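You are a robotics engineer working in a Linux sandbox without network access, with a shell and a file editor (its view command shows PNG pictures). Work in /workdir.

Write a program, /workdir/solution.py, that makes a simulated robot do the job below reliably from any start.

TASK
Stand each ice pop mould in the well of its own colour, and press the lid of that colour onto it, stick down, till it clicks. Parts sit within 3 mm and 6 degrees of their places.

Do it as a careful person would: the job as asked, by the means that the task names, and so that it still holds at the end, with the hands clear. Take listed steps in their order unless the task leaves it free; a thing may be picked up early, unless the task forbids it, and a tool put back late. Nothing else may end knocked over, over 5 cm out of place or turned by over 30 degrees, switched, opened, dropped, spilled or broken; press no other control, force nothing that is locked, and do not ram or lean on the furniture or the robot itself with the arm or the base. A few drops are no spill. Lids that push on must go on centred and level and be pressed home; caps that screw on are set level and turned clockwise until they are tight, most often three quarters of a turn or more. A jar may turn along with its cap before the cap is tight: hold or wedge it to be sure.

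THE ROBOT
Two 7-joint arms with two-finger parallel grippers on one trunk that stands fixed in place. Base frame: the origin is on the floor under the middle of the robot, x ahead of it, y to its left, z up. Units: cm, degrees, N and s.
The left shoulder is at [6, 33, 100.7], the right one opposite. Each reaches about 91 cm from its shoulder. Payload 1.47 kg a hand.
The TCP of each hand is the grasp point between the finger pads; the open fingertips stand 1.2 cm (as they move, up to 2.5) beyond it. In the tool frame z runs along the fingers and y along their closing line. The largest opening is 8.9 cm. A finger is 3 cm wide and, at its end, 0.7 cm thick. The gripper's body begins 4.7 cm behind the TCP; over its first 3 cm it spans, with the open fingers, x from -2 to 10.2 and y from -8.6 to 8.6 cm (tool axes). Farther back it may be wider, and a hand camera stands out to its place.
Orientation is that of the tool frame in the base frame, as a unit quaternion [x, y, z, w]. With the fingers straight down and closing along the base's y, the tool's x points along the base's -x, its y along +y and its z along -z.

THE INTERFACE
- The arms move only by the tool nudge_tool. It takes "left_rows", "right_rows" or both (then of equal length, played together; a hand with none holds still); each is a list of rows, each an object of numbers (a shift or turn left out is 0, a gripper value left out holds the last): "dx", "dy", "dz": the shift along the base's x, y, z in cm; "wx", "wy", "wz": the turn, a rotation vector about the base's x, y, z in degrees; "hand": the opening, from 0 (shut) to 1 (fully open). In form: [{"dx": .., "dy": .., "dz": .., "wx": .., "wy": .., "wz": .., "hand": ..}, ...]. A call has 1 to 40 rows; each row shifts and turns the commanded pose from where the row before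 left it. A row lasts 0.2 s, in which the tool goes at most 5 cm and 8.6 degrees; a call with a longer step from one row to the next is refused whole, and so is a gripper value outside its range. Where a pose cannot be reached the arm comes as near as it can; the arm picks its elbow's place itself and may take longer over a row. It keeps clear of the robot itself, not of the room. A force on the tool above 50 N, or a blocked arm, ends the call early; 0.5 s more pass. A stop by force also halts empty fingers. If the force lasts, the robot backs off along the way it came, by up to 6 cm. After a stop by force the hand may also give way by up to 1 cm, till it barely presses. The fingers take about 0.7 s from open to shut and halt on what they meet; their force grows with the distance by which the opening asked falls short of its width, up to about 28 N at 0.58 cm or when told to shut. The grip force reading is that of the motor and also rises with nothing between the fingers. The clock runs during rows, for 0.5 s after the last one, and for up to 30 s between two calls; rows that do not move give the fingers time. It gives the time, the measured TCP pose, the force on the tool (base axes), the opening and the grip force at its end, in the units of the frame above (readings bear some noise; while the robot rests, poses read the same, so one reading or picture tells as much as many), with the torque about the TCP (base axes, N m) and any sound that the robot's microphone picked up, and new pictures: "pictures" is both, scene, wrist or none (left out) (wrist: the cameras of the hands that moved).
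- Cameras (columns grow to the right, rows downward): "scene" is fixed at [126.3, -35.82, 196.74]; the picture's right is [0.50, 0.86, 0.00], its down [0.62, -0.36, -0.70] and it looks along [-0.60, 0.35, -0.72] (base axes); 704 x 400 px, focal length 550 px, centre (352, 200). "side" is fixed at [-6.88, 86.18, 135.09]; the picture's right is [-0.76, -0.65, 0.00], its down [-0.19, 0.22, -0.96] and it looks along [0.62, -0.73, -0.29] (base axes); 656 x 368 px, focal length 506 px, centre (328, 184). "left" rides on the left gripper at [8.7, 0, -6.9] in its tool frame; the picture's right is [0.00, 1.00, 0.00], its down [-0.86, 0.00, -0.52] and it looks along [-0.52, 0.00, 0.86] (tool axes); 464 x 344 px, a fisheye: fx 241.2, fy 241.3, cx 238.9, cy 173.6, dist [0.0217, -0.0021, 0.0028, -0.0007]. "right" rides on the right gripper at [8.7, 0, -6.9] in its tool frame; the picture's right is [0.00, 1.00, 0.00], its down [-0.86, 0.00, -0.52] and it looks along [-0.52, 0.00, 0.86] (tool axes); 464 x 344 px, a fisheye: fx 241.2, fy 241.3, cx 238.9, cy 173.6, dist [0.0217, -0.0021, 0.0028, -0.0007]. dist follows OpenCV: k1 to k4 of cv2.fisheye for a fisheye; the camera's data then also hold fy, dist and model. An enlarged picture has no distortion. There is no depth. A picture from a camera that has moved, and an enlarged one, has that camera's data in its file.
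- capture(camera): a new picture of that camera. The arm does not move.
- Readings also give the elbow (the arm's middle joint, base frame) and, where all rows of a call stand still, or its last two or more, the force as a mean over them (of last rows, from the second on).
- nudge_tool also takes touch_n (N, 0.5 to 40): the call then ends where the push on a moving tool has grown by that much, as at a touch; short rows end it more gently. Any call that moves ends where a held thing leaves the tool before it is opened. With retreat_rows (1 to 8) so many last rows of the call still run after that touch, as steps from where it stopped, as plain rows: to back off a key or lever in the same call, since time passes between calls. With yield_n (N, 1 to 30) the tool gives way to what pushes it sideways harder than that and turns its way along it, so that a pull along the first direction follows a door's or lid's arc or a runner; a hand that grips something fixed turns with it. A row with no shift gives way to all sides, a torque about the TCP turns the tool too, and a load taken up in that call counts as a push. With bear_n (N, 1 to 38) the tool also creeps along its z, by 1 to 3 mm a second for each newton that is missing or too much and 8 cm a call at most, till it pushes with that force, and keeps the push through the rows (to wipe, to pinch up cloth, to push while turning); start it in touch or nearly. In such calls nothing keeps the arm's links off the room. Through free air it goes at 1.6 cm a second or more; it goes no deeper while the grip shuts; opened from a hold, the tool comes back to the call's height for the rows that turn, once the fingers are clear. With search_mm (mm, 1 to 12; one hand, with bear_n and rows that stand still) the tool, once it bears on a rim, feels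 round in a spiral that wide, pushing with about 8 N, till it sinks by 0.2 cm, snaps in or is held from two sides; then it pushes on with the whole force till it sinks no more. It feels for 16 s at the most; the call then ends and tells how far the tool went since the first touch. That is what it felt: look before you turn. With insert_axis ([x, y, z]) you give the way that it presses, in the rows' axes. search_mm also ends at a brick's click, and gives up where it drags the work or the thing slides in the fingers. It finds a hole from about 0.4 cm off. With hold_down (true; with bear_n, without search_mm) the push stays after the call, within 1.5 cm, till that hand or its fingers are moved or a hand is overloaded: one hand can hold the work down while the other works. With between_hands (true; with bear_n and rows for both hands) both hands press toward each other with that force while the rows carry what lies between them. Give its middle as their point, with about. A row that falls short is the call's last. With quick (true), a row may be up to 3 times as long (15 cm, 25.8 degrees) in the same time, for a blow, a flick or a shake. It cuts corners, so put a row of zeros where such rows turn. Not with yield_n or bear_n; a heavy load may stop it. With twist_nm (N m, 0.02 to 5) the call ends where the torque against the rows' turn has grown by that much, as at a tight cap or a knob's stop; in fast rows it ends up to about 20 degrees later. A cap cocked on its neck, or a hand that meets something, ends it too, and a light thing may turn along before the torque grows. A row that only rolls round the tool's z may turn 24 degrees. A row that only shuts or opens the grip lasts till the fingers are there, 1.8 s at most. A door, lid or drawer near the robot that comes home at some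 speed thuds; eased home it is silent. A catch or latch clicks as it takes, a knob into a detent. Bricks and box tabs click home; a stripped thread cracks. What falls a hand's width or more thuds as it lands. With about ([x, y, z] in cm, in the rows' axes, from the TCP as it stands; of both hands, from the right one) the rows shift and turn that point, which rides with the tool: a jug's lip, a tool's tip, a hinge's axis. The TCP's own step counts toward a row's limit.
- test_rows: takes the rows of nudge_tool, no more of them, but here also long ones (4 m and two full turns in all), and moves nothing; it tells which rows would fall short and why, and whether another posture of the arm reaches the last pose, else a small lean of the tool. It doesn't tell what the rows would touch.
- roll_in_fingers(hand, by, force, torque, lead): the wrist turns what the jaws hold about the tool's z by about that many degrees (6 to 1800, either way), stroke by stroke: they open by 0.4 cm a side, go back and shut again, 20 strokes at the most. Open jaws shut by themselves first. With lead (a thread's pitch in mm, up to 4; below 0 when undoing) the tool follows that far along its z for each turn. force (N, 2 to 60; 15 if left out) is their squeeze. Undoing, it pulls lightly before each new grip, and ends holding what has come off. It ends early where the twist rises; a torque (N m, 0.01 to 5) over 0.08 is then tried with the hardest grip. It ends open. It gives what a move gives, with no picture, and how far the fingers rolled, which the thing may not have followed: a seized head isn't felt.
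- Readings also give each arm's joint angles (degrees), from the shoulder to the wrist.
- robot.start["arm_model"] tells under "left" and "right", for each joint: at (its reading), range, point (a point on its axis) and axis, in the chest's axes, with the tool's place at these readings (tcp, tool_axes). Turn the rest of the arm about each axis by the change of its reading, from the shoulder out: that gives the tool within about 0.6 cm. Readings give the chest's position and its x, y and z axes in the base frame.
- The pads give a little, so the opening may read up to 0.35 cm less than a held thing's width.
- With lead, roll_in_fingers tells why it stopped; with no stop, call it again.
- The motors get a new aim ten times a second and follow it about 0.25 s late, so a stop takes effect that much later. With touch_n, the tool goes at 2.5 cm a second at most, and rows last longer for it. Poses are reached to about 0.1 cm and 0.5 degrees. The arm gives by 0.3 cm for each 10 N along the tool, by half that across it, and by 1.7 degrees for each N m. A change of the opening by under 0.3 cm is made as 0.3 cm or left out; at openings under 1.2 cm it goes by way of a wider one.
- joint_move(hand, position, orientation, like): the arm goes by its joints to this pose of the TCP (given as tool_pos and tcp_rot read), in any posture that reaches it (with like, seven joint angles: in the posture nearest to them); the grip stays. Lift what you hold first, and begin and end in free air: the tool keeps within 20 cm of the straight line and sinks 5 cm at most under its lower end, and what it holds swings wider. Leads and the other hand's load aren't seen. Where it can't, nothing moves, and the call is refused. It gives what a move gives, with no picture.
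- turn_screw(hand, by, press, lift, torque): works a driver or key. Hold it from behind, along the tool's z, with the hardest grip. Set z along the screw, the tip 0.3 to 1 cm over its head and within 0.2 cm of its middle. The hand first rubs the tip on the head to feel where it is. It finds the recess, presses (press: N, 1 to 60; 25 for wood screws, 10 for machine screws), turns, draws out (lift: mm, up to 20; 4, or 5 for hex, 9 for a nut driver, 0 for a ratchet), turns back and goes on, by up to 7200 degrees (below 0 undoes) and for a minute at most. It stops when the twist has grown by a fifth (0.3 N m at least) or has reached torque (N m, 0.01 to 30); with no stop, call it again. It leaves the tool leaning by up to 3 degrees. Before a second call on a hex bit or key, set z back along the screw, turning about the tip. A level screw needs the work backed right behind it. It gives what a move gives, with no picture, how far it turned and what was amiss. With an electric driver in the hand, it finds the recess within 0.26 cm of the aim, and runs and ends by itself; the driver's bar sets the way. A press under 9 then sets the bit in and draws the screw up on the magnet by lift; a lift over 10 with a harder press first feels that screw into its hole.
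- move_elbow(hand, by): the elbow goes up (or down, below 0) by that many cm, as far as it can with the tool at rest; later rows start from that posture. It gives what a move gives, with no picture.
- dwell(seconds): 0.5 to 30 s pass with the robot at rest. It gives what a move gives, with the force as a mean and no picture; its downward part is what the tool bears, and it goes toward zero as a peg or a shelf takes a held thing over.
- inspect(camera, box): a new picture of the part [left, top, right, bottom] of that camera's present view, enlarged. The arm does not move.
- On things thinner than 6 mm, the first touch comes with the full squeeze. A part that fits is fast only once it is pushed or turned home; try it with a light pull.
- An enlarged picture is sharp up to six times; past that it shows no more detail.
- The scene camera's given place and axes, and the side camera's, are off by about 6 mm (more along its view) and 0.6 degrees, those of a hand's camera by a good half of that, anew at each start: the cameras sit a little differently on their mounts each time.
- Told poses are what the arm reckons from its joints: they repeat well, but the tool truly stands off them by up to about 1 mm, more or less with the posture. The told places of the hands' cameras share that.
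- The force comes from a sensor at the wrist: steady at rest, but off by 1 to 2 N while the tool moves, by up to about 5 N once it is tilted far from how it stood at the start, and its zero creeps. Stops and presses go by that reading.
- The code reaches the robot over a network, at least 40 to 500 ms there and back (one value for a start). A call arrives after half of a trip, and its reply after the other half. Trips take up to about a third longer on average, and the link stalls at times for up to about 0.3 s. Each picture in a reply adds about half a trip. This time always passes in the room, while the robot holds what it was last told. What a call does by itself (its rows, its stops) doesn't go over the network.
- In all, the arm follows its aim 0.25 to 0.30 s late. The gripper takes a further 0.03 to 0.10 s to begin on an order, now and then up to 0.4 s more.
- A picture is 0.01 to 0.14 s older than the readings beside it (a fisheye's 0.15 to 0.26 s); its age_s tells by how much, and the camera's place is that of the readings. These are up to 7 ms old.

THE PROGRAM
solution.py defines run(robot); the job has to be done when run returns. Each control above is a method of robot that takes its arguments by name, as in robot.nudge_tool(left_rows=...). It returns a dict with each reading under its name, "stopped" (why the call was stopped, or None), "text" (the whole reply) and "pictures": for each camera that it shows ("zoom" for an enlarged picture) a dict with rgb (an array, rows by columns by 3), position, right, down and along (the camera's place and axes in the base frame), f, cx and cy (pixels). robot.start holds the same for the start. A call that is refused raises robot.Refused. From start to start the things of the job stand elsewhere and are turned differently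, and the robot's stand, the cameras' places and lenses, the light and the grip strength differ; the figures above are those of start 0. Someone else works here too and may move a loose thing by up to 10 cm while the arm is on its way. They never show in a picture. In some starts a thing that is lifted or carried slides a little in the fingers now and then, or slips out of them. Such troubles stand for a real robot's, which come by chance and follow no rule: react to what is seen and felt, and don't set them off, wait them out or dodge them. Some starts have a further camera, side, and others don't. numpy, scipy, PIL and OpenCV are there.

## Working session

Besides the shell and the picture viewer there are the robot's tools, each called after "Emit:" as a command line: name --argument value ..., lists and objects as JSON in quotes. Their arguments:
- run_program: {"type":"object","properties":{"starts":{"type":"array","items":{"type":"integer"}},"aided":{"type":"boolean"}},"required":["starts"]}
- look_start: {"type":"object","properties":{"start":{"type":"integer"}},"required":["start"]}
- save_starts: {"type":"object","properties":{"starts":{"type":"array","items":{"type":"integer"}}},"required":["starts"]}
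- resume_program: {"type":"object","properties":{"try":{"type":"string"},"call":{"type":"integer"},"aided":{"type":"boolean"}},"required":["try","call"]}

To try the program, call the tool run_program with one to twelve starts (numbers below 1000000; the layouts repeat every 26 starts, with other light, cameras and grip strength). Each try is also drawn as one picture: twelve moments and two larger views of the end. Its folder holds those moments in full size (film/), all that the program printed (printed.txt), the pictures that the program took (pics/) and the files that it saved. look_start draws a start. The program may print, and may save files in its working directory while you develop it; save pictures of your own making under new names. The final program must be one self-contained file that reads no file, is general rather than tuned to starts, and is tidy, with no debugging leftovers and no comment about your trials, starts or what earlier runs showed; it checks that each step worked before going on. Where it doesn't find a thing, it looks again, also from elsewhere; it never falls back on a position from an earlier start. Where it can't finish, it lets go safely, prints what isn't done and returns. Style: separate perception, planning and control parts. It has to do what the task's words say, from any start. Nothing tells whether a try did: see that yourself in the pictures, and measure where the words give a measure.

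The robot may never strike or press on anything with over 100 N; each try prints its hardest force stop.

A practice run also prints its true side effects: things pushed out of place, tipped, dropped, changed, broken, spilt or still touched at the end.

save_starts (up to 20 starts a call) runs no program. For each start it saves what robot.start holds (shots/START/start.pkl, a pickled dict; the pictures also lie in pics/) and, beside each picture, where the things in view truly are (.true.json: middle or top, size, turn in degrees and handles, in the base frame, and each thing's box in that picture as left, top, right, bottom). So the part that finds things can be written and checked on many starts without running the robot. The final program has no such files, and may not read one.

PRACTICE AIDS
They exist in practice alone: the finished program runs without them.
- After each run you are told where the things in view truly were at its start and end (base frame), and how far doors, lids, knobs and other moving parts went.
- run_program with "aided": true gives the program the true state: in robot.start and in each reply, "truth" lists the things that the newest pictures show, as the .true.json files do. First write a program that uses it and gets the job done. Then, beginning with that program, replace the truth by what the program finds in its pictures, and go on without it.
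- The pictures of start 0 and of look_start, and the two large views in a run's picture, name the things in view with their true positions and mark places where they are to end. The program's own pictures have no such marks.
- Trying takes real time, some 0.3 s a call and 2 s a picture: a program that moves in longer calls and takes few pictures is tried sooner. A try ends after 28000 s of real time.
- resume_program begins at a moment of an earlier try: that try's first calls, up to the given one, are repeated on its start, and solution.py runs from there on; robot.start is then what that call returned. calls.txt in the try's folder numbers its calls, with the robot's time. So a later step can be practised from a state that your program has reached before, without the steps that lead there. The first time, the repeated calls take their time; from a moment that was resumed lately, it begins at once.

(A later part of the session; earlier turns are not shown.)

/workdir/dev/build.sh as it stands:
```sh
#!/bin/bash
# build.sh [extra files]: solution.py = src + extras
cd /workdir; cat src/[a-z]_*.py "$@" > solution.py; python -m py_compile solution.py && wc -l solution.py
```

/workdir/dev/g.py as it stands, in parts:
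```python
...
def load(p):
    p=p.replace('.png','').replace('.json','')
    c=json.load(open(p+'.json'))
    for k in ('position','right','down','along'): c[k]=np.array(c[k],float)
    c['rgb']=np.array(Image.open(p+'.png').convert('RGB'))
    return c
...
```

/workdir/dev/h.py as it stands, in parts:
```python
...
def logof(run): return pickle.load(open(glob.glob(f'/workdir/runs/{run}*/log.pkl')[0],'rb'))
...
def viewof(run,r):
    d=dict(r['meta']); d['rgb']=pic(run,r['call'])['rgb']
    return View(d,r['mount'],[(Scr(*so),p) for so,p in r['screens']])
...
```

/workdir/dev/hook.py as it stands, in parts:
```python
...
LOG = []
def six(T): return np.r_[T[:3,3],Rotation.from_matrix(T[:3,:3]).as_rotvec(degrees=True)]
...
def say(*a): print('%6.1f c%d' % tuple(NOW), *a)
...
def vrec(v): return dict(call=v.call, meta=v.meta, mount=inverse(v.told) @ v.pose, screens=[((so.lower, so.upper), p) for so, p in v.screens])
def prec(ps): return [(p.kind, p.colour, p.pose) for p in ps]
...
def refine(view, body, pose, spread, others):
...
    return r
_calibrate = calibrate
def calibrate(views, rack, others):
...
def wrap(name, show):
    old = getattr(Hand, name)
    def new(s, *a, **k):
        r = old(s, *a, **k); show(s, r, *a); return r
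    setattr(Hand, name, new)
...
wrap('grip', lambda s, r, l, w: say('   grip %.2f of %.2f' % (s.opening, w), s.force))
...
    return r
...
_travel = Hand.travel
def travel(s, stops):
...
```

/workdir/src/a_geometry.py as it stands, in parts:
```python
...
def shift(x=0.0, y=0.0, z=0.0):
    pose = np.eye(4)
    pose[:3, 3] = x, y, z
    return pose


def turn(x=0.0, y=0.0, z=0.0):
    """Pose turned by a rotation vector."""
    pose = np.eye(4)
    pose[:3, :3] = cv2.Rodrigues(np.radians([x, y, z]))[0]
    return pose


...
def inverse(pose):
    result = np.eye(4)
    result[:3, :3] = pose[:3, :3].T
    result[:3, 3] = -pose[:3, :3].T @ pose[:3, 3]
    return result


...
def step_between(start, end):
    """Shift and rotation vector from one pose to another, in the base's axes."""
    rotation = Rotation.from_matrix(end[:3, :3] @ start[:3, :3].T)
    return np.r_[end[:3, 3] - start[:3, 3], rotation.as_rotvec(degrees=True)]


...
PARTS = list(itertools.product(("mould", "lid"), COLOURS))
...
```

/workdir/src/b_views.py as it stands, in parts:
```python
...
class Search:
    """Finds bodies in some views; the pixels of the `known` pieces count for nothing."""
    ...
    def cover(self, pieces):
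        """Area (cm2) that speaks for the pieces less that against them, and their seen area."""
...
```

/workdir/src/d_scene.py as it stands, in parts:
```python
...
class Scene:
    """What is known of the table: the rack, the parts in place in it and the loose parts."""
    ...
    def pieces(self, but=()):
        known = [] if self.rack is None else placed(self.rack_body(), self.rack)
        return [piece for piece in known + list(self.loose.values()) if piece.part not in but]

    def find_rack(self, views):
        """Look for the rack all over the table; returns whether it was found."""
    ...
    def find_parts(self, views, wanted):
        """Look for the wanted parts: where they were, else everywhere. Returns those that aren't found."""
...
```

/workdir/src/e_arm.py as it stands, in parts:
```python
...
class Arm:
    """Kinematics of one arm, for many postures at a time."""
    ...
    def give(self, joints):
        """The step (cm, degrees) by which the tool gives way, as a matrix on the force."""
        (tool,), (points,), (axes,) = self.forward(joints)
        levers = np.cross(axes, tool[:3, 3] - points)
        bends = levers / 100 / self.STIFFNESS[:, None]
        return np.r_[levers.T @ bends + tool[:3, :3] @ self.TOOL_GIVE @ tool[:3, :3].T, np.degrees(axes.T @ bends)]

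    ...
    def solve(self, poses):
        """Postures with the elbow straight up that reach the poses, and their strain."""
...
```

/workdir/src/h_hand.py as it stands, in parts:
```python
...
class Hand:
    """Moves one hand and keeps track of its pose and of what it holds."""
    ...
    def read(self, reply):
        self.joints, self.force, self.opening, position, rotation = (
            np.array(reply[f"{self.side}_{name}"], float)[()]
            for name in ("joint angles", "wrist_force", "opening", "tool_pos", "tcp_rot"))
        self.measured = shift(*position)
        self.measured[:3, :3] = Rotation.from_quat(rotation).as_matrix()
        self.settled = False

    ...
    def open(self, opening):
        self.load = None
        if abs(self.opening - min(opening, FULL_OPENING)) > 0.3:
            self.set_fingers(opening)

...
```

```bash
cd /workdir; cp -r src bak/src03; python - <<'EOF'
import re
s=open('dev/hook.py').read()
old=s[s.index("_measure = measure"):s.index("_calibrate = calibrate")]
new='''_measure = measure; NM = [0]
def measure(*a, **k):
    NM[0] += 1; return _measure(*a, **k)
_refine = refine
def refine(view, body, pose, spread, others):
    NM[0] = 0; t = time.process_time(); r = _refine(view, body, pose, spread, others)
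    by = sys._getframe(1).f_code.co_name
    LOG.append(dict(what='measure', by=by, views=[vrec(view)], body=prec(body), pose=pose, spread=spread, others=prec(others), result=r))
    say('   ', by, body[0].part, 'p%d' % view.call, six(inverse(pose) @ r[0]), '%.2f' % r[1], 'n%d cpu %.1f' % (NM[0], time.process_time() - t))
    return r
'''
s=s.replace(old,new)
old=s[s.index("_nudge = Hand.nudge"):s.index("_travel = Hand.travel")]
new='''wrap('set_on', lambda s, r, t, p: say('     set_on off', step_between(t, s.measured), 'F', s.force, 'open %.2f' % s.opening))
_glide = Hand.glide
def glide(s, *a, **k):
    r = _glide(s, *a, **k)
    if sys._getframe(1).f_code.co_name == 'press_till_click': say('     press', six(s.measured), 'F', s.force, 'open %.2f' % s.opening)
    return r
Hand.glide = glide
'''
s=s.replace(old,new)
open('dev/hook.py','w').write(s)
EOF
dev/build.sh dev/hook.py
cat > tmp/a.py <<'EOF'
exec(open('/workdir/dev/h.py').read())
st=pickle.load(open('/workdir/shots/0/start.pkl','rb'))
arm=Arm(st,'left')
for p in ([58,0,102.6],[68,-10,102.6],[48,5,102.6]):
    T=shift(*p)@turn(y=180)
    q,s=arm.solve(T)
    print(p,q,s); print(arm.give(q[0])*10)
L=logof('012')
for r in L:
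    if r['what']=='parts':
        views=[viewof('012',v) for v in r['views']]
        sc=Scene(); t=time.time()
        print(sc.find_rack(views),six(sc.rack),six(r['rack']),time.time()-t)
        sc.rack=r['rack']; sc.seated=set(r['seated'])
        t=time.time(); print(sc.find_rack(views),six(sc.rack),time.time()-t)
        sc.rack=r['rack']
        t=time.time(); print(sc.find_parts(views,PARTS),sorted(sc.seated),time.time()-t)
        for p in sc.loose.values(): print('   ',p.part,six(p.pose))
        t=time.time(); a=dict(sc.loose); print(sc.find_parts(views,PARTS),sorted(sc.seated),time.time()-t,[k for k in a if a[k] is not sc.loose.get(k)])
        for piece in sc.pieces()[5:]:
            s,a=Search(views,[o for o in sc.pieces() if o.part!=piece.part]).cover([piece]); print(piece.part,'%.2f %.0f'%(s/a,a),end='; ')
        print()
EOF
python tmp/a.py
```

```text
1790 solution.py
[58, 0, 102.6] [[  32.43   29.76    0.     66.87    0.     83.37 -147.59]] [0.18]
[[ 0.4   0.21  0.09]
 [ 0.21  0.6  -0.06]
 [ 0.09 -0.06  0.74]
 [-0.    0.29 -0.29]
 [-0.29  0.   -0.45]
 [ 0.26  0.41 -0.  ]]
[68, -10, 102.6] [[  34.77   57.27    0.     30.      0.    101.01 -145.21]] [inf]
[[ 0.39  0.18  0.09]
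 [ 0.18  0.53 -0.07]
 [ 0.09 -0.07  0.73]
 [ 0.02  0.32 -0.28]
 [-0.31 -0.02 -0.41]
 [ 0.22  0.31 -0.  ]]
[48, 5, 102.6] [[  33.73    5.14    0.    101.09    0.     73.77 -146.29]] [0.14]
[[ 0.4   0.15  0.11]
 [ 0.15  0.52 -0.07]
 [ 0.11 -0.07  0.66]
 [-0.08  0.2  -0.27]
 [-0.27  0.08 -0.41]
 [ 0.25  0.37  0.  ]]
True [52.54  6.26 90.    0.    0.   -5.92] [52.61  6.18 90.12 -0.03  0.02 -4.09] 0.6269392967224121
True [52.47  6.2  90.09 -0.03  0.02 -4.32] 0.9442241191864014
[] [] 5.477096796035767
    ('mould', 'pink') [59.89 35.15 90.12  0.    0.   25.39]
    ('mould', 'blue') [64.27 21.14 90.12  0.    0.   11.9 ]
    ('mould', 'green') [63.63 13.33 90.12  0.    0.   64.56]
    ('mould', 'yellow') [ 51.43  34.22  90.12   0.     0.   108.56]
    ('mould', 'red') [ 52.08  23.49  90.12   0.     0.   160.  ]
    ('lid', 'pink') [ 58.19 -28.    90.12   0.     0.   -29.41]
    ('lid', 'blue') [ 54.52 -17.38  90.12   0.     0.   175.07]
    ('lid', 'green') [ 66.5  -17.88  90.12   0.     0.    -6.47]
    ('lid', 'yellow') [ 51.99 -10.18  90.12   0.     0.    17.53]
    ('lid', 'red') [ 63.28  -7.32  90.12   0.     0.   168.  ]
[] [] 2.0216493606567383 [('mould', 'blue'), ('lid', 'blue'), ('lid', 'red')]
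('mould', 'pink') 0.70 63; ('mould', 'green') 0.66 88; ('mould', 'yellow') 0.78 62; ('mould', 'red') 0.67 100; ('lid', 'pink') 0.71 48; ('lid', 'green') 0.62 50; ('lid', 'yellow') 0.74 67; ('mould', 'blue') 0.44 85; ('lid', 'blue') 0.53 48; ('lid', 'red') 0.50 66; 
True [52.44  6.27 90.    0.    0.   -3.95] [52.62  6.17 90.11  0.    0.   -5.59] 0.44257473945617676
True [52.47  6.07 90.04  0.    0.   -4.41] 0.9922711849212646
[] [('mould', 'pink')] 5.1838154792785645
    ('mould', 'blue') [63.85 20.83 90.11  0.    0.   26.88]
    ('mould', 'green') [63.69 13.35 90.11  0.    0.   64.46]
    ('mould', 'yellow') [ 51.5   34.36  90.11   0.     0.   108.56]
    ('mould', 'red') [ 52.04  23.73  90.11   0.     0.   159.44]
    ('lid', 'pink') [ 58.23 -27.93  90.11   0.     0.   141.65]
    ('lid', 'blue') [ 54.38 -17.38  90.11   0.     0.     0.  ]
    ('lid', 'green') [ 66.62 -17.88  90.11   0.     0.   166.47]
    ('lid', 'yellow') [  51.96  -10.19   90.11   -0.     -0.   -164.36]
    ('lid', 'red') [ 63.36  -7.27  90.11   0.     0.   -19.07]
[] [('mould', 'pink')] 1.3247003555297852 [('mould', 'blue'), ('lid', 'red')]
('mould', 'pink') 0.59 30; ('mould', 'green') 0.72 73; ('mould', 'yellow') 0.79 63; ('mould', 'red') 0.64 98; ('lid', 'pink') 0.68 70; ('lid', 'blue') 0.60 57; ('lid', 'green') 0.67 82; ('lid', 'yellow') 0.66 52; ('mould', 'blue') 0.53 72; ('lid', 'red') 0.39 81; 
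True [52.91  7.44 90.    0.    0.   -5.42] [52.62  6.7  90.11  0.    0.   -5.52] 0.6264193058013916
True [52.52  6.19 90.11  0.    0.   -4.5 ] 2.6710734367370605
[('mould', 'blue'), ('mould', 'red'), ('lid', 'blue'), ('lid', 'red')] [('lid', 'pink'), ('mould', 'green'), ('mould', 'pink'), ('mould', 'yellow')] 2.9063525199890137
    ('lid', 'green') [ 66.68 -18.    90.11   0.     0.   160.  ]
    ('lid', 'yellow') [ 52.32  -9.12  90.11   0.     0.   120.81]
[('mould', 'blue'), ('mould', 'red'), ('lid', 'blue'), ('lid', 'red')] [('lid', 'pink'), ('mould', 'green'), ('mould', 'pink'), ('mould', 'yellow')] 2.1489925384521484 [('lid', 'yellow')]
('mould', 'pink') -4.48 1; ('mould', 'green') 0.54 13; ('mould', 'yellow') 0.40 18; ('lid', 'pink') -0.69 6; ('lid', 'green') 0.70 81; ('lid', 'yellow') 0.37 7; 
True [52.86  8.8  90.    0.    0.   -5.42] [52.62  6.94 90.11  0.    0.   -4.93] 1.3201086521148682
True [52.51  6.17 90.05  0.    0.   -4.48] 3.448671340942383
[('mould', 'blue'), ('mould', 'red'), ('lid', 'pink'), ('lid', 'blue'), ('lid', 'yellow')] [('mould', 'green'), ('mould', 'pink'), ('mould', 'yellow')] 5.42692494392395
    ('lid', 'green') [ 66.68 -18.    90.11   0.     0.   169.05]
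    ('lid', 'red') [ 63.28  -7.43  90.11   0.     0.   137.53]
[('mould', 'blue'), ('mould', 'red'), ('lid', 'pink'), ('lid', 'blue'), ('lid', 'yellow')] [('mould', 'green'), ('mould', 'pink'), ('mould', 'yellow')] 5.37859320640564 [('lid', 'green'), ('lid', 'red')]
('mould', 'pink') 0.62 41; ('mould', 'green') 0.50 37; ('mould', 'yellow') 0.33 42; ('lid', 'green') 0.52 109; ('lid', 'red') 0.47 115; 
True [52.87  7.6  90.    0.    0.   -7.07] [52.6   7.02 90.11  0.    0.   -5.59] 0.6761412620544434
True [52.65  7.26 90.11  0.    0.   -7.52] 1.6458642482757568
[('mould', 'blue'), ('mould', 'red'), ('lid', 'pink'), ('lid', 'blue'), ('lid', 'yellow'), ('lid', 'red')] [('mould', 'green'), ('mould', 'pink'), ('mould', 'yellow')] 3.720980167388916
    ('lid', 'green') [ 66.68 -18.04  90.11   0.     0.   161.53]
[('mould', 'blue'), ('mould', 'red'), ('lid', 'pink'), ('lid', 'blue'), ('lid', 'yellow'), ('lid', 'red')] [('mould', 'green'), ('mould', 'pink'), ('mould', 'yellow')] 2.9990274906158447 []
('mould', 'pink') 0.54 15; ('mould', 'green') 0.45 12; ('mould', 'yellow') 0.21 19; ('lid', 'green') 0.67 81; 
True [52.7   8.72 90.    0.    0.   -4.93] [52.48  6.94 90.11  0.    0.   -4.93] 1.3457424640655518
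True [52.48  6.2  90.09  0.   -0.   -4.52] 3.3859610557556152
[('mould', 'blue'), ('mould', 'red'), ('lid', 'pink'), ('lid', 'blue'), ('lid', 'yellow')] [('mould', 'green'), ('mould', 'pink'), ('mould', 'yellow')] 5.548529148101807
    ('lid', 'green') [ 66.68 -18.04  90.11   0.     0.   168.  ]
    ('lid', 'red') [ 63.26  -7.44  90.11   0.     0.   -50.47]
[('mould', 'blue'), ('mould', 'red'), ('lid', 'pink'), ('lid', 'blue'), ('lid', 'yellow')] [('mould', 'green'), ('mould', 'pink'), ('mould', 'yellow')] 5.641588926315308 [('lid', 'green'), ('lid', 'red')]
('mould', 'pink') 0.64 40; ('mould', 'green') 0.52 40; ('mould', 'yellow') 0.33 42; ('lid', 'green') 0.48 109; ('lid', 'red') 0.46 113; 
True [52.74  7.78 90.    0.    0.   -7.07] [52.62  6.96 90.11  0.    0.   -4.93] 0.6835920810699463
True [52.66  7.2  90.11 -0.   -0.   -5.62] 1.8116474151611328
[('mould', 'blue'), ('lid', 'pink'), ('lid', 'blue'), ('lid', 'yellow'), ('lid', 'red')] [('mould', 'green'), ('mould', 'pink'), ('mould', 'yellow')] 3.3230783939361572
    ('mould', 'red') [ 53.39  15.6   98.54  18.82 179.01   0.  ]
    ('lid', 'green') [ 66.79 -18.06  90.11   0.     0.   168.  ]
[('mould', 'blue'), ('lid', 'pink'), ('lid', 'blue'), ('lid', 'yellow'), ('lid', 'red')] [('mould', 'green'), ('mould', 'pink'), ('mould', 'yellow')] 2.443471670150757 [('mould', 'red')]
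('mould', 'pink') 0.51 16; ('mould', 'green') 0.47 12; ('mould', 'yellow') 0.29 18; ('lid', 'green') 0.67 81; ('mould', 'red') 0.39 12; 
True [52.75  8.79 90.    0.    0.   -5.59] [52.5   6.92 90.11  0.    0.   -4.93] 1.3896889686584473
True [52.51  6.23 90.06  0.   -0.   -4.55] 3.5257344245910645
[('mould', 'blue'), ('mould', 'red'), ('lid', 'pink'), ('lid', 'blue'), ('lid', 'yellow')] [('mould', 'green'), ('mould', 'pink'), ('mould', 'yellow')] 5.254976034164429
    ('lid', 'green') [ 66.79 -18.06  90.11   0.     0.   168.  ]
    ('lid', 'red') [ 63.28  -7.31  90.11   0.     0.   134.59]
[('mould', 'blue'), ('mould', 'red'), ('lid', 'pink'), ('lid', 'blue'), ('lid', 'yellow')] [('mould', 'green'), ('mould', 'pink'), ('mould', 'yellow')] 5.305577516555786 [('lid', 'green'), ('lid', 'red')]
('mould', 'pink') 0.62 40; ('mould', 'green') 0.53 41; ('mould', 'yellow') 0.35 42; ('lid', 'green') 0.47 109; ('lid', 'red') 0.47 115; 
True [52.88  7.93 90.    0.    0.   -5.42] [52.65  7.02 90.11  0.    0.   -4.93] 0.6541159152984619
True [52.68  7.2  90.11  0.   -0.   -7.25] 1.7651360034942627
[('mould', 'blue'), ('mould', 'red'), ('lid', 'pink'), ('lid', 'blue'), ('lid', 'yellow'), ('lid', 'red')] [('mould', 'green'), ('mould', 'pink'), ('mould', 'yellow')] 3.247704267501831
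    ('lid', 'green') [ 66.68 -18.04  90.11   0.     0.   165.41]
[('mould', 'blue'), ('mould', 'red'), ('lid', 'pink'), ('lid', 'blue'), ('lid', 'yellow'), ('lid', 'red')] [('mould', 'green'), ('mould', 'pink'), ('mould', 'yellow')] 2.498025417327881 []
('mould', 'pink') 0.39 15; ('mould', 'green') 0.45 11; ('mould', 'yellow') 0.29 18; ('lid', 'green') 0.67 82; 
True [52.78  8.81 90.    0.    0.   -5.42] [52.59  6.78 90.11  0.    0.   -5.42] 1.4195692539215088
True [52.51  6.12 90.03  0.    0.   -4.71] 3.6173856258392334
[('mould', 'blue'), ('mould', 'red'), ('lid', 'pink'), ('lid', 'blue'), ('lid', 'yellow')] [('mould', 'green'), ('mould', 'pink'), ('mould', 'yellow')] 5.5173728466033936
    ('lid', 'green') [ 66.7  -18.08  90.11   0.     0.   172.  ]
    ('lid', 'red') [ 63.26  -7.44  90.11   0.     0.   -46.59]
[('mould', 'blue'), ('mould', 'red'), ('lid', 'pink'), ('lid', 'blue'), ('lid', 'yellow')] [('mould', 'green'), ('mould', 'pink'), ('mould', 'yellow')] 5.5204222202301025 [('lid', 'green'), ('lid', 'red')]
('mould', 'pink') 0.56 39; ('mould', 'green') 0.54 41; ('mould', 'yellow') 0.39 42; ('lid', 'green') 0.50 110; ('lid', 'red') 0.47 114; 
True [52.91  8.66 90.    0.    0.   -4.27] [52.49  7.02 90.11  0.    0.   -5.59] 0.7404649257659912
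True [52.55  7.29 90.11  0.   -0.   -7.39] 1.7814085483551025
[('mould', 'blue'), ('lid', 'pink'), ('lid', 'blue'), ('lid', 'yellow'), ('lid', 'red')] [('mould', 'green'), ('mould', 'pink'), ('mould', 'yellow')] 3.758110523223877
    ('mould', 'red') [ 53.35  15.71  98.54 179.89  -6.28  -0.  ]
    ('lid', 'green') [ 66.7  -17.92  90.11   0.     0.   168.  ]
[('mould', 'blue'), ('lid', 'pink'), ('lid', 'blue'), ('lid', 'yellow'), ('lid', 'red')] [('mould', 'green'), ('mould', 'pink'), ('mould', 'yellow')] 2.952993154525757 [('mould', 'red')]
('mould', 'pink') 0.49 15; ('mould', 'green') 0.46 11; ('mould', 'yellow') 0.24 18; ('lid', 'green') 0.69 81; ('mould', 'red') 0.37 12; 
True [52.61  8.77 90.    0.    0.   -5.26] [52.5   6.88 90.11  0.    0.   -4.93] 1.4799132347106934
True [52.4   6.2  90.1   0.   -0.   -4.44] 3.437389612197876
[('mould', 'blue'), ('mould', 'red'), ('lid', 'pink'), ('lid', 'blue'), ('lid', 'yellow')] [('mould', 'green'), ('mould', 'pink'), ('mould', 'yellow')] 5.781727313995361
    ('lid', 'green') [ 66.68 -18.    90.11   0.     0.   166.47]
    ('lid', 'red') [ 63.31  -7.6   90.11   0.     0.   134.95]
[('mould', 'blue'), ('mould', 'red'), ('lid', 'pink'), ('lid', 'blue'), ('lid', 'yellow')] [('mould', 'green'), ('mould', 'pink'), ('mould', 'yellow')] 6.00197958946228 [('lid', 'green'), ('lid', 'red')]
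('mould', 'pink') 0.59 40; ('mould', 'green') 0.50 37; ('mould', 'yellow') 0.34 41; ('lid', 'green') 0.49 110; ('lid', 'red') 0.45 115; 
True [52.72  7.66 90.    0.    0.   -5.92] [52.44  6.9  90.11  0.    0.   -6.08] 0.6949796676635742
True [52.39  6.24 90.11 -0.   -0.   -4.45] 1.7124640941619873
[('mould', 'blue'), ('lid', 'pink'), ('lid', 'blue'), ('lid', 'yellow'), ('lid', 'red')] [('mould', 'green'), ('mould', 'pink'), ('mould', 'yellow')] 3.1666150093078613
    ('mould', 'red') [ 53.32  15.82  98.54 179.62 -11.68  -0.  ]
    ('lid', 'green') [ 66.8  -18.01  90.11   0.     0.   170.35]
[('mould', 'blue'), ('lid', 'pink'), ('lid', 'blue'), ('lid', 'yellow'), ('lid', 'red')] [('mould', 'green'), ('mould', 'pink'), ('mould', 'yellow')] 2.436049222946167 [('mould', 'red')]
('mould', 'pink') 0.48 14; ('mould', 'green') 0.51 12; ('mould', 'yellow') 0.27 19; ('lid', 'green') 0.68 82; ('mould', 'red') 0.37 14; 
True [52.52  8.77 90.    0.    0.   -5.92] [52.42  6.75 90.11  0.    0.   -5.42] 1.3958218097686768
True [52.39  6.23 90.08 -0.   -0.   -4.6 ] 3.4708709716796875
[('mould', 'blue'), ('mould', 'red'), ('lid', 'pink'), ('lid', 'blue'), ('lid', 'yellow')] [('mould', 'green'), ('mould', 'pink'), ('mould', 'yellow')] 5.519397974014282
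    ('lid', 'green') [ 66.8  -18.    90.11   0.     0.   170.35]
    ('lid', 'red') [ 63.28  -7.31  90.11   0.     0.   132.  ]
[('mould', 'blue'), ('mould', 'red'), ('lid', 'pink'), ('lid', 'blue'), ('lid', 'yellow')] [('mould', 'green'), ('mould', 'pink'), ('mould', 'yellow')] 5.525295734405518 [('lid', 'green'), ('lid', 'red')]
('mould', 'pink') 0.61 39; ('mould', 'green') 0.53 41; ('mould', 'yellow') 0.40 42; ('lid', 'green') 0.50 108; ('lid', 'red') 0.45 114; 
True [52.82  7.66 90.    0.    0.   -5.42] [52.49  6.95 90.11  0.    0.   -5.42] 0.6878812313079834
True [52.53  7.25 90.11  0.   -0.   -7.12] 1.724926233291626
[('mould', 'blue'), ('mould', 'red'), ('lid', 'pink'), ('lid', 'blue'), ('lid', 'yellow'), ('lid', 'red')] [('mould', 'green'), ('mould', 'pink'), ('mould', 'yellow')] 3.103691816329956
    ('lid', 'green') [ 66.68 -17.97  90.11   0.     0.   169.05]
[('mould', 'blue'), ('mould', 'red'), ('lid', 'pink'), ('lid', 'blue'), ('lid', 'yellow'), ('lid', 'red')] [('mould', 'green'), ('mould', 'pink'), ('mould', 'yellow')] 2.365692377090454 []
('mould', 'pink') 0.55 14; ('mould', 'green') 0.47 12; ('mould', 'yellow') 0.29 18; ('lid', 'green') 0.69 82; 
True [52.66  8.62 90.    0.    0.   -6.08] [52.42  6.89 90.11  0.    0.   -5.42] 1.373054027557373
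True [52.39  6.14 90.04  0.   -0.   -4.58] 3.514413833618164
[('mould', 'blue'), ('mould', 'red'), ('lid', 'pink'), ('lid', 'blue')] [('mould', 'green'), ('mould', 'pink'), ('mould', 'yellow')] 5.333736896514893
    ('lid', 'green') [ 66.68 -17.97  90.11   0.     0.   171.64]
    ('lid', 'yellow') [  54.19  -10.1    94.07  -12.64 -109.45   -8.85]
    ('lid', 'red') [ 63.22  -7.36  90.11   0.     0.   136.24]
[('mould', 'blue'), ('mould', 'red'), ('lid', 'pink'), ('lid', 'blue')] [('mould', 'green'), ('mould', 'pink'), ('mould', 'yellow')] 5.29985237121582 [('lid', 'green'), ('lid', 'yellow'), ('lid', 'red')]
('mould', 'pink') 0.65 39; ('mould', 'green') 0.50 38; ('mould', 'yellow') 0.36 43; ('lid', 'green') 0.50 109; ('lid', 'yellow') 0.36 24; ('lid', 'red') 0.47 114; 
```

Emit:
run_program --starts '[0,1]'

```text
start 0: the program ran to its end; ended at 787 s after 340 calls; force stops 0; side effects: none; picture: runs/013_start0/film.png
truly, at the start (base frame, cm): 
truly, at the end (base frame, cm): ice pop stand middle [52.7, 6.1, 92.1], turned -93.0 degrees; ice pop mould middle [53.2, 14.9, 95.2], turned -93.0 degrees; ice pop mould middle [52.9, 10.5, 95.2], turned 87.0 degrees; ice pop mould middle [52.7, 6.1, 95.2], turned 87.0 degrees; ice pop mould middle [52.5, 1.8, 95.2], turned 87.0 degrees; ice pop mould middle [52.2, -2.6, 95.2], turned 87.0 degrees; ice pop lid middle [63.1, -7.4, 94.9], turned -120.0 degrees; ice pop lid middle [52.9, 10.5, 98.1], turned 87.0 degrees; ice pop lid middle [52.7, 6.1, 98.1], turned 87.0 degrees; ice pop lid middle [58.3, -12.3, 92.1], turned -117.0 degrees; ice pop lid middle [52.2, -2.6, 98.1], turned 87.0 degrees; peppercorn cup middle [73.5, -53.0, 91.5], turned -180.0 degrees
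 [ 58.    -8.63 111.9 ] [-0.  1.  0.] [ -0.  15.   0. 108.  90.  90.  13.] cpu 2.3
 653.3 c288    via 1
 664.4 c292     measure_load ('lid', 'yellow') p92 [-0.05 -0.11 -0.06  0.07  0.17  0.21] 0.60 n7 cpu 0.9
 670.9 c294    feel left 0.00 off [ 0.06 -0.06 -0.08  0.32  0.05 -0.29]
 672.4 c295    grip 1.96 of 2.18 [-1.3  0.1 -0.1]
 678.5 c298 PLAN ('lid', 'yellow') Visit  0.59 [ 52.78  10.59 102.35] [ 1.   -0.05 -0.  ] [-0. -0. -1.] [ 47.37  13.19 114.04] [26. -2.  0. 91.  0. 91. 23.] cpu 2.1
 683.9 c301     measure_load ('lid', 'yellow') p94 [-0.14  0.02  0.05 -0.16  0.48  0.47] 0.71 n1 cpu 0.1
 683.9 c302     measure_seated ('mould', 'yellow') p95 [ 0.25  0.05  0.06 -0.23  0.13 -0.24] 0.95 n1 cpu 0.1
 692.7 c304    feel left 0.00 off [ 0.   -0.01 -0.08  0.3   0.02  0.31]
 694.7 c305      set_on off [-0.01 -0.01  0.42 -0.15  0.37 -0.15] F [-2.4  1.1 11.9] open 2.13
 698.2 c307      set_on off [-0.05  0.02  0.47 -0.04  0.37  0.2 ] F [-2.6  0.4 11.6] open 2.13
 701.6 c309      set_on off [-0.   -0.03 -0.08 -0.28 -0.2  -0.26] F [ 0.5 -0.1  4.8] open 2.13
 703.0 c310      press [ 52.89  10.64 102.54 179.71  -4.49  -0.72] F [ 0.2 -0.1 12.6] open 2.13
 704.5 c311      press [ 52.86  10.62 102.51 179.83  -4.32  -0.36] F [ 0.6  0.5 22.4] open 2.13
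 706.0 c312   ! nudge_tool ['heard: snap'] None
 706.0 c312      press [ 52.91  10.68 102.42 179.6   -4.49  -0.36] F [ 0.9 -0.7 30. ] open 2.13
 707.6 c313      press [ 52.89  10.68 102.47 179.6   -4.49  -0.36] F [-0.2 -0.3  1.5] open 2.13
 712.6 c316     measure_seated ('lid', 'yellow') p96 [ 0.18  0.01  0.06  0.29 -0.29 -0.54] 0.68 n5 cpu 0.5
 712.6 c316 PLAN ('lid', 'red') NoneType  None cpu 4.9
Setback: there is no way to get the red lid to its place.
 734.6 c325 parts: missing [('mould', 'yellow')] seated [('lid', 'green'), ('lid', 'pink'), ('lid', 'yellow'), ('mould', 'blue'), ('mould', 'green'), ('mould', 'pink'), ('mould', 'red')] cpu 2.0
       ('lid', 'blue') [ 56.27 -16.51  90.95] axis [0.43 0.88 0.21] yaw 154
       ('lid', 'red') [63.02 -7.38 89.89] axis [0. 0. 1.] yaw -32
 769.9 c339 parts: missing [('mould', 'pink'), ('mould', 'green'), ('mould', 'yellow'), ('mould', 'red')] seated [('lid', 'green'), ('lid', 'pink'), ('lid', 'yellow'), ('mould', 'blue')] cpu 4.6
       ('lid', 'blue') [ 56.02 -16.52  90.95] axis [0.45 0.87 0.21] yaw 153
       ('lid', 'red') [63.09 -7.28 89.88] axis [0. 0. 1.] yaw -29
Not done: pink mould, green mould, yellow mould, red mould, blue lid, red lid
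 786.6 c340 cpu 139.26513479

start 1: the program ran to its end; ended at 1008 s after 446 calls; force stops 0; side effects: pops lid yellow is still touched; picture: runs/013_start1/film.png
truly, at the start (base frame, cm): 
truly, at the end (base frame, cm): ice pop stand middle [46.5, -11.8, 92.1], turned 111.0 degrees; ice pop mould middle [49.7, -20.0, 95.2], turned 109.0 degrees; ice pop mould middle [48.1, -15.9, 95.2], turned -69.0 degrees; ice pop mould middle [46.5, -11.8, 95.2], turned 111.0 degrees; ice pop mould middle [45.0, -7.7, 95.2], turned 111.0 degrees; ice pop mould middle [43.3, -3.5, 95.2], turned 111.0 degrees; ice pop lid middle [61.9, -20.8, 94.9], turned -74.0 degrees; ice pop lid middle [47.7, -15.7, 109.9], turned -69.0 degrees; ice pop lid middle [46.5, -11.8, 98.1], turned -69.0 degrees; ice pop lid middle [45.0, -7.7, 98.1], turned -69.0 degrees; ice pop lid middle [43.3, -3.5, 98.1], turned -68.0 degrees; orange half middle [71.0, -20.0, 91.8], turned 90.0 degrees; orange half middle [71.0, -11.0, 91.8], turned 90.0 degrees; walnut middle [70.0, -32.5, 91.4], turned 125.0 degrees; walnut middle [70.1, -36.4, 91.2], turned 116.0 degrees; juice glass middle [73.0, 5.0, 94.5], turned 90.0 degrees
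truly, parts that move: brown carton back wall turns from 90 (shut) to 0 (open) degrees: 178 at the start, 178 to 178 on the way, 178 at the end
 array([ 46.89,  19.98,   0.  ,  55.63,   5.6 ,  90.49, -21.24]), array([ 47.17,  27.75,   0.  ,  54.52,   5.57,  83.82, -21.62])]
 935.9 c405    via 2
 938.2 c406 REFUSED joint_move it found no way there; nothing moved
 938.2 c406    POSTURE left [  2.9  -4.6   5.4 128.3 103.6  89.2  55. ] [  5.9 -17.   -1.  132.2 101.3  89.9  64.1] [array([  4.58, -16.89,   0.  , 132.06, 101.4 ,  90.53,  64.32]), array([ 46.89,  19.98,   0.  ,  55.63,   5.6 ,  90.49, -21.24]), array([ 47.17,  27.75,   0.  ,  54.52,   5.57,  83.82, -21.62])]
 938.2 c406    via 2
 940.3 c407 REFUSED joint_move it found no way there; nothing moved
 940.3 c407    POSTURE left [  5.9 -17.   -1.  132.2 101.3  89.9  64.1] [  1.2 -27.7  -1.2 133.1  99.6  92.5  74.5] [array([ -0.56, -27.53,   0.  , 133.01,  99.98,  93.48,  74.73]), array([ 46.89,  19.98,   0.  ,  55.63,   5.6 ,  90.49, -21.24]), array([ 47.17,  27.75,   0.  ,  54.52,   5.57,  83.82, -21.62])]
Setback: the left hand has no clear way.
 940.3 c407    via 1
 957.3 c416 parts: missing [('mould', 'pink'), ('mould', 'blue'), ('mould', 'red')] seated [('lid', 'blue'), ('lid', 'green'), ('lid', 'pink'), ('mould', 'green'), ('mould', 'yellow')] cpu 1.6
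       ('lid', 'red') [ 61.96 -20.82  89.95] axis [0. 0. 1.] yaw 6
 976.3 c424 parts: missing [('mould', 'pink'), ('mould', 'blue'), ('mould', 'red')] seated [('lid', 'blue'), ('lid', 'green'), ('lid', 'pink'), ('mould', 'green'), ('mould', 'yellow')] cpu 2.8
       ('lid', 'red') [ 61.89 -20.78  89.92] axis [0. 0. 1.] yaw -175
 976.3 c424 PLAN ('lid', 'yellow') Visit  0.48 [ 48.14 -15.89 102.69] [ 0.36 -0.9   0.26] [ 0.1  -0.24 -0.97] [ 44.22 -11.34 114.38] [ 47.  12.   0.  78.   6.  77. -22.] cpu 1.6
 976.3 c424    via 1
 991.4 c428     measure_load ('lid', 'yellow') p159 [-0.41 -0.05 -0.27 -0.23  6.69 -0.34] 0.74 n1 cpu 0.1
 991.4 c429     measure_seated ('mould', 'yellow') p160 [ 0.11  0.1   0.04 -0.04  0.03 -0.83] 0.89 n1 cpu 0.0
Setback: the left hand stopped 4.4 cm and 1 degrees short.
Setback: the left hand stopped 5.9 cm and 6 degrees short.
Setback: the left hand stopped 5.9 cm and 6 degrees short.
Setback: the left hand stopped 5.9 cm and 6 degrees short.
Setback: the left hand stopped 5.9 cm and 6 degrees short.
Setback: the left hand stopped 5.9 cm and 6 degrees short.
Setback: the left hand stopped 5.9 cm and 6 degrees short.
Setback: the left hand stopped 5.9 cm and 6 degrees short.
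Not done: pink mould, blue mould, red mould, yellow lid, red lid
1007.4 c437 cpu 179.632844241
```

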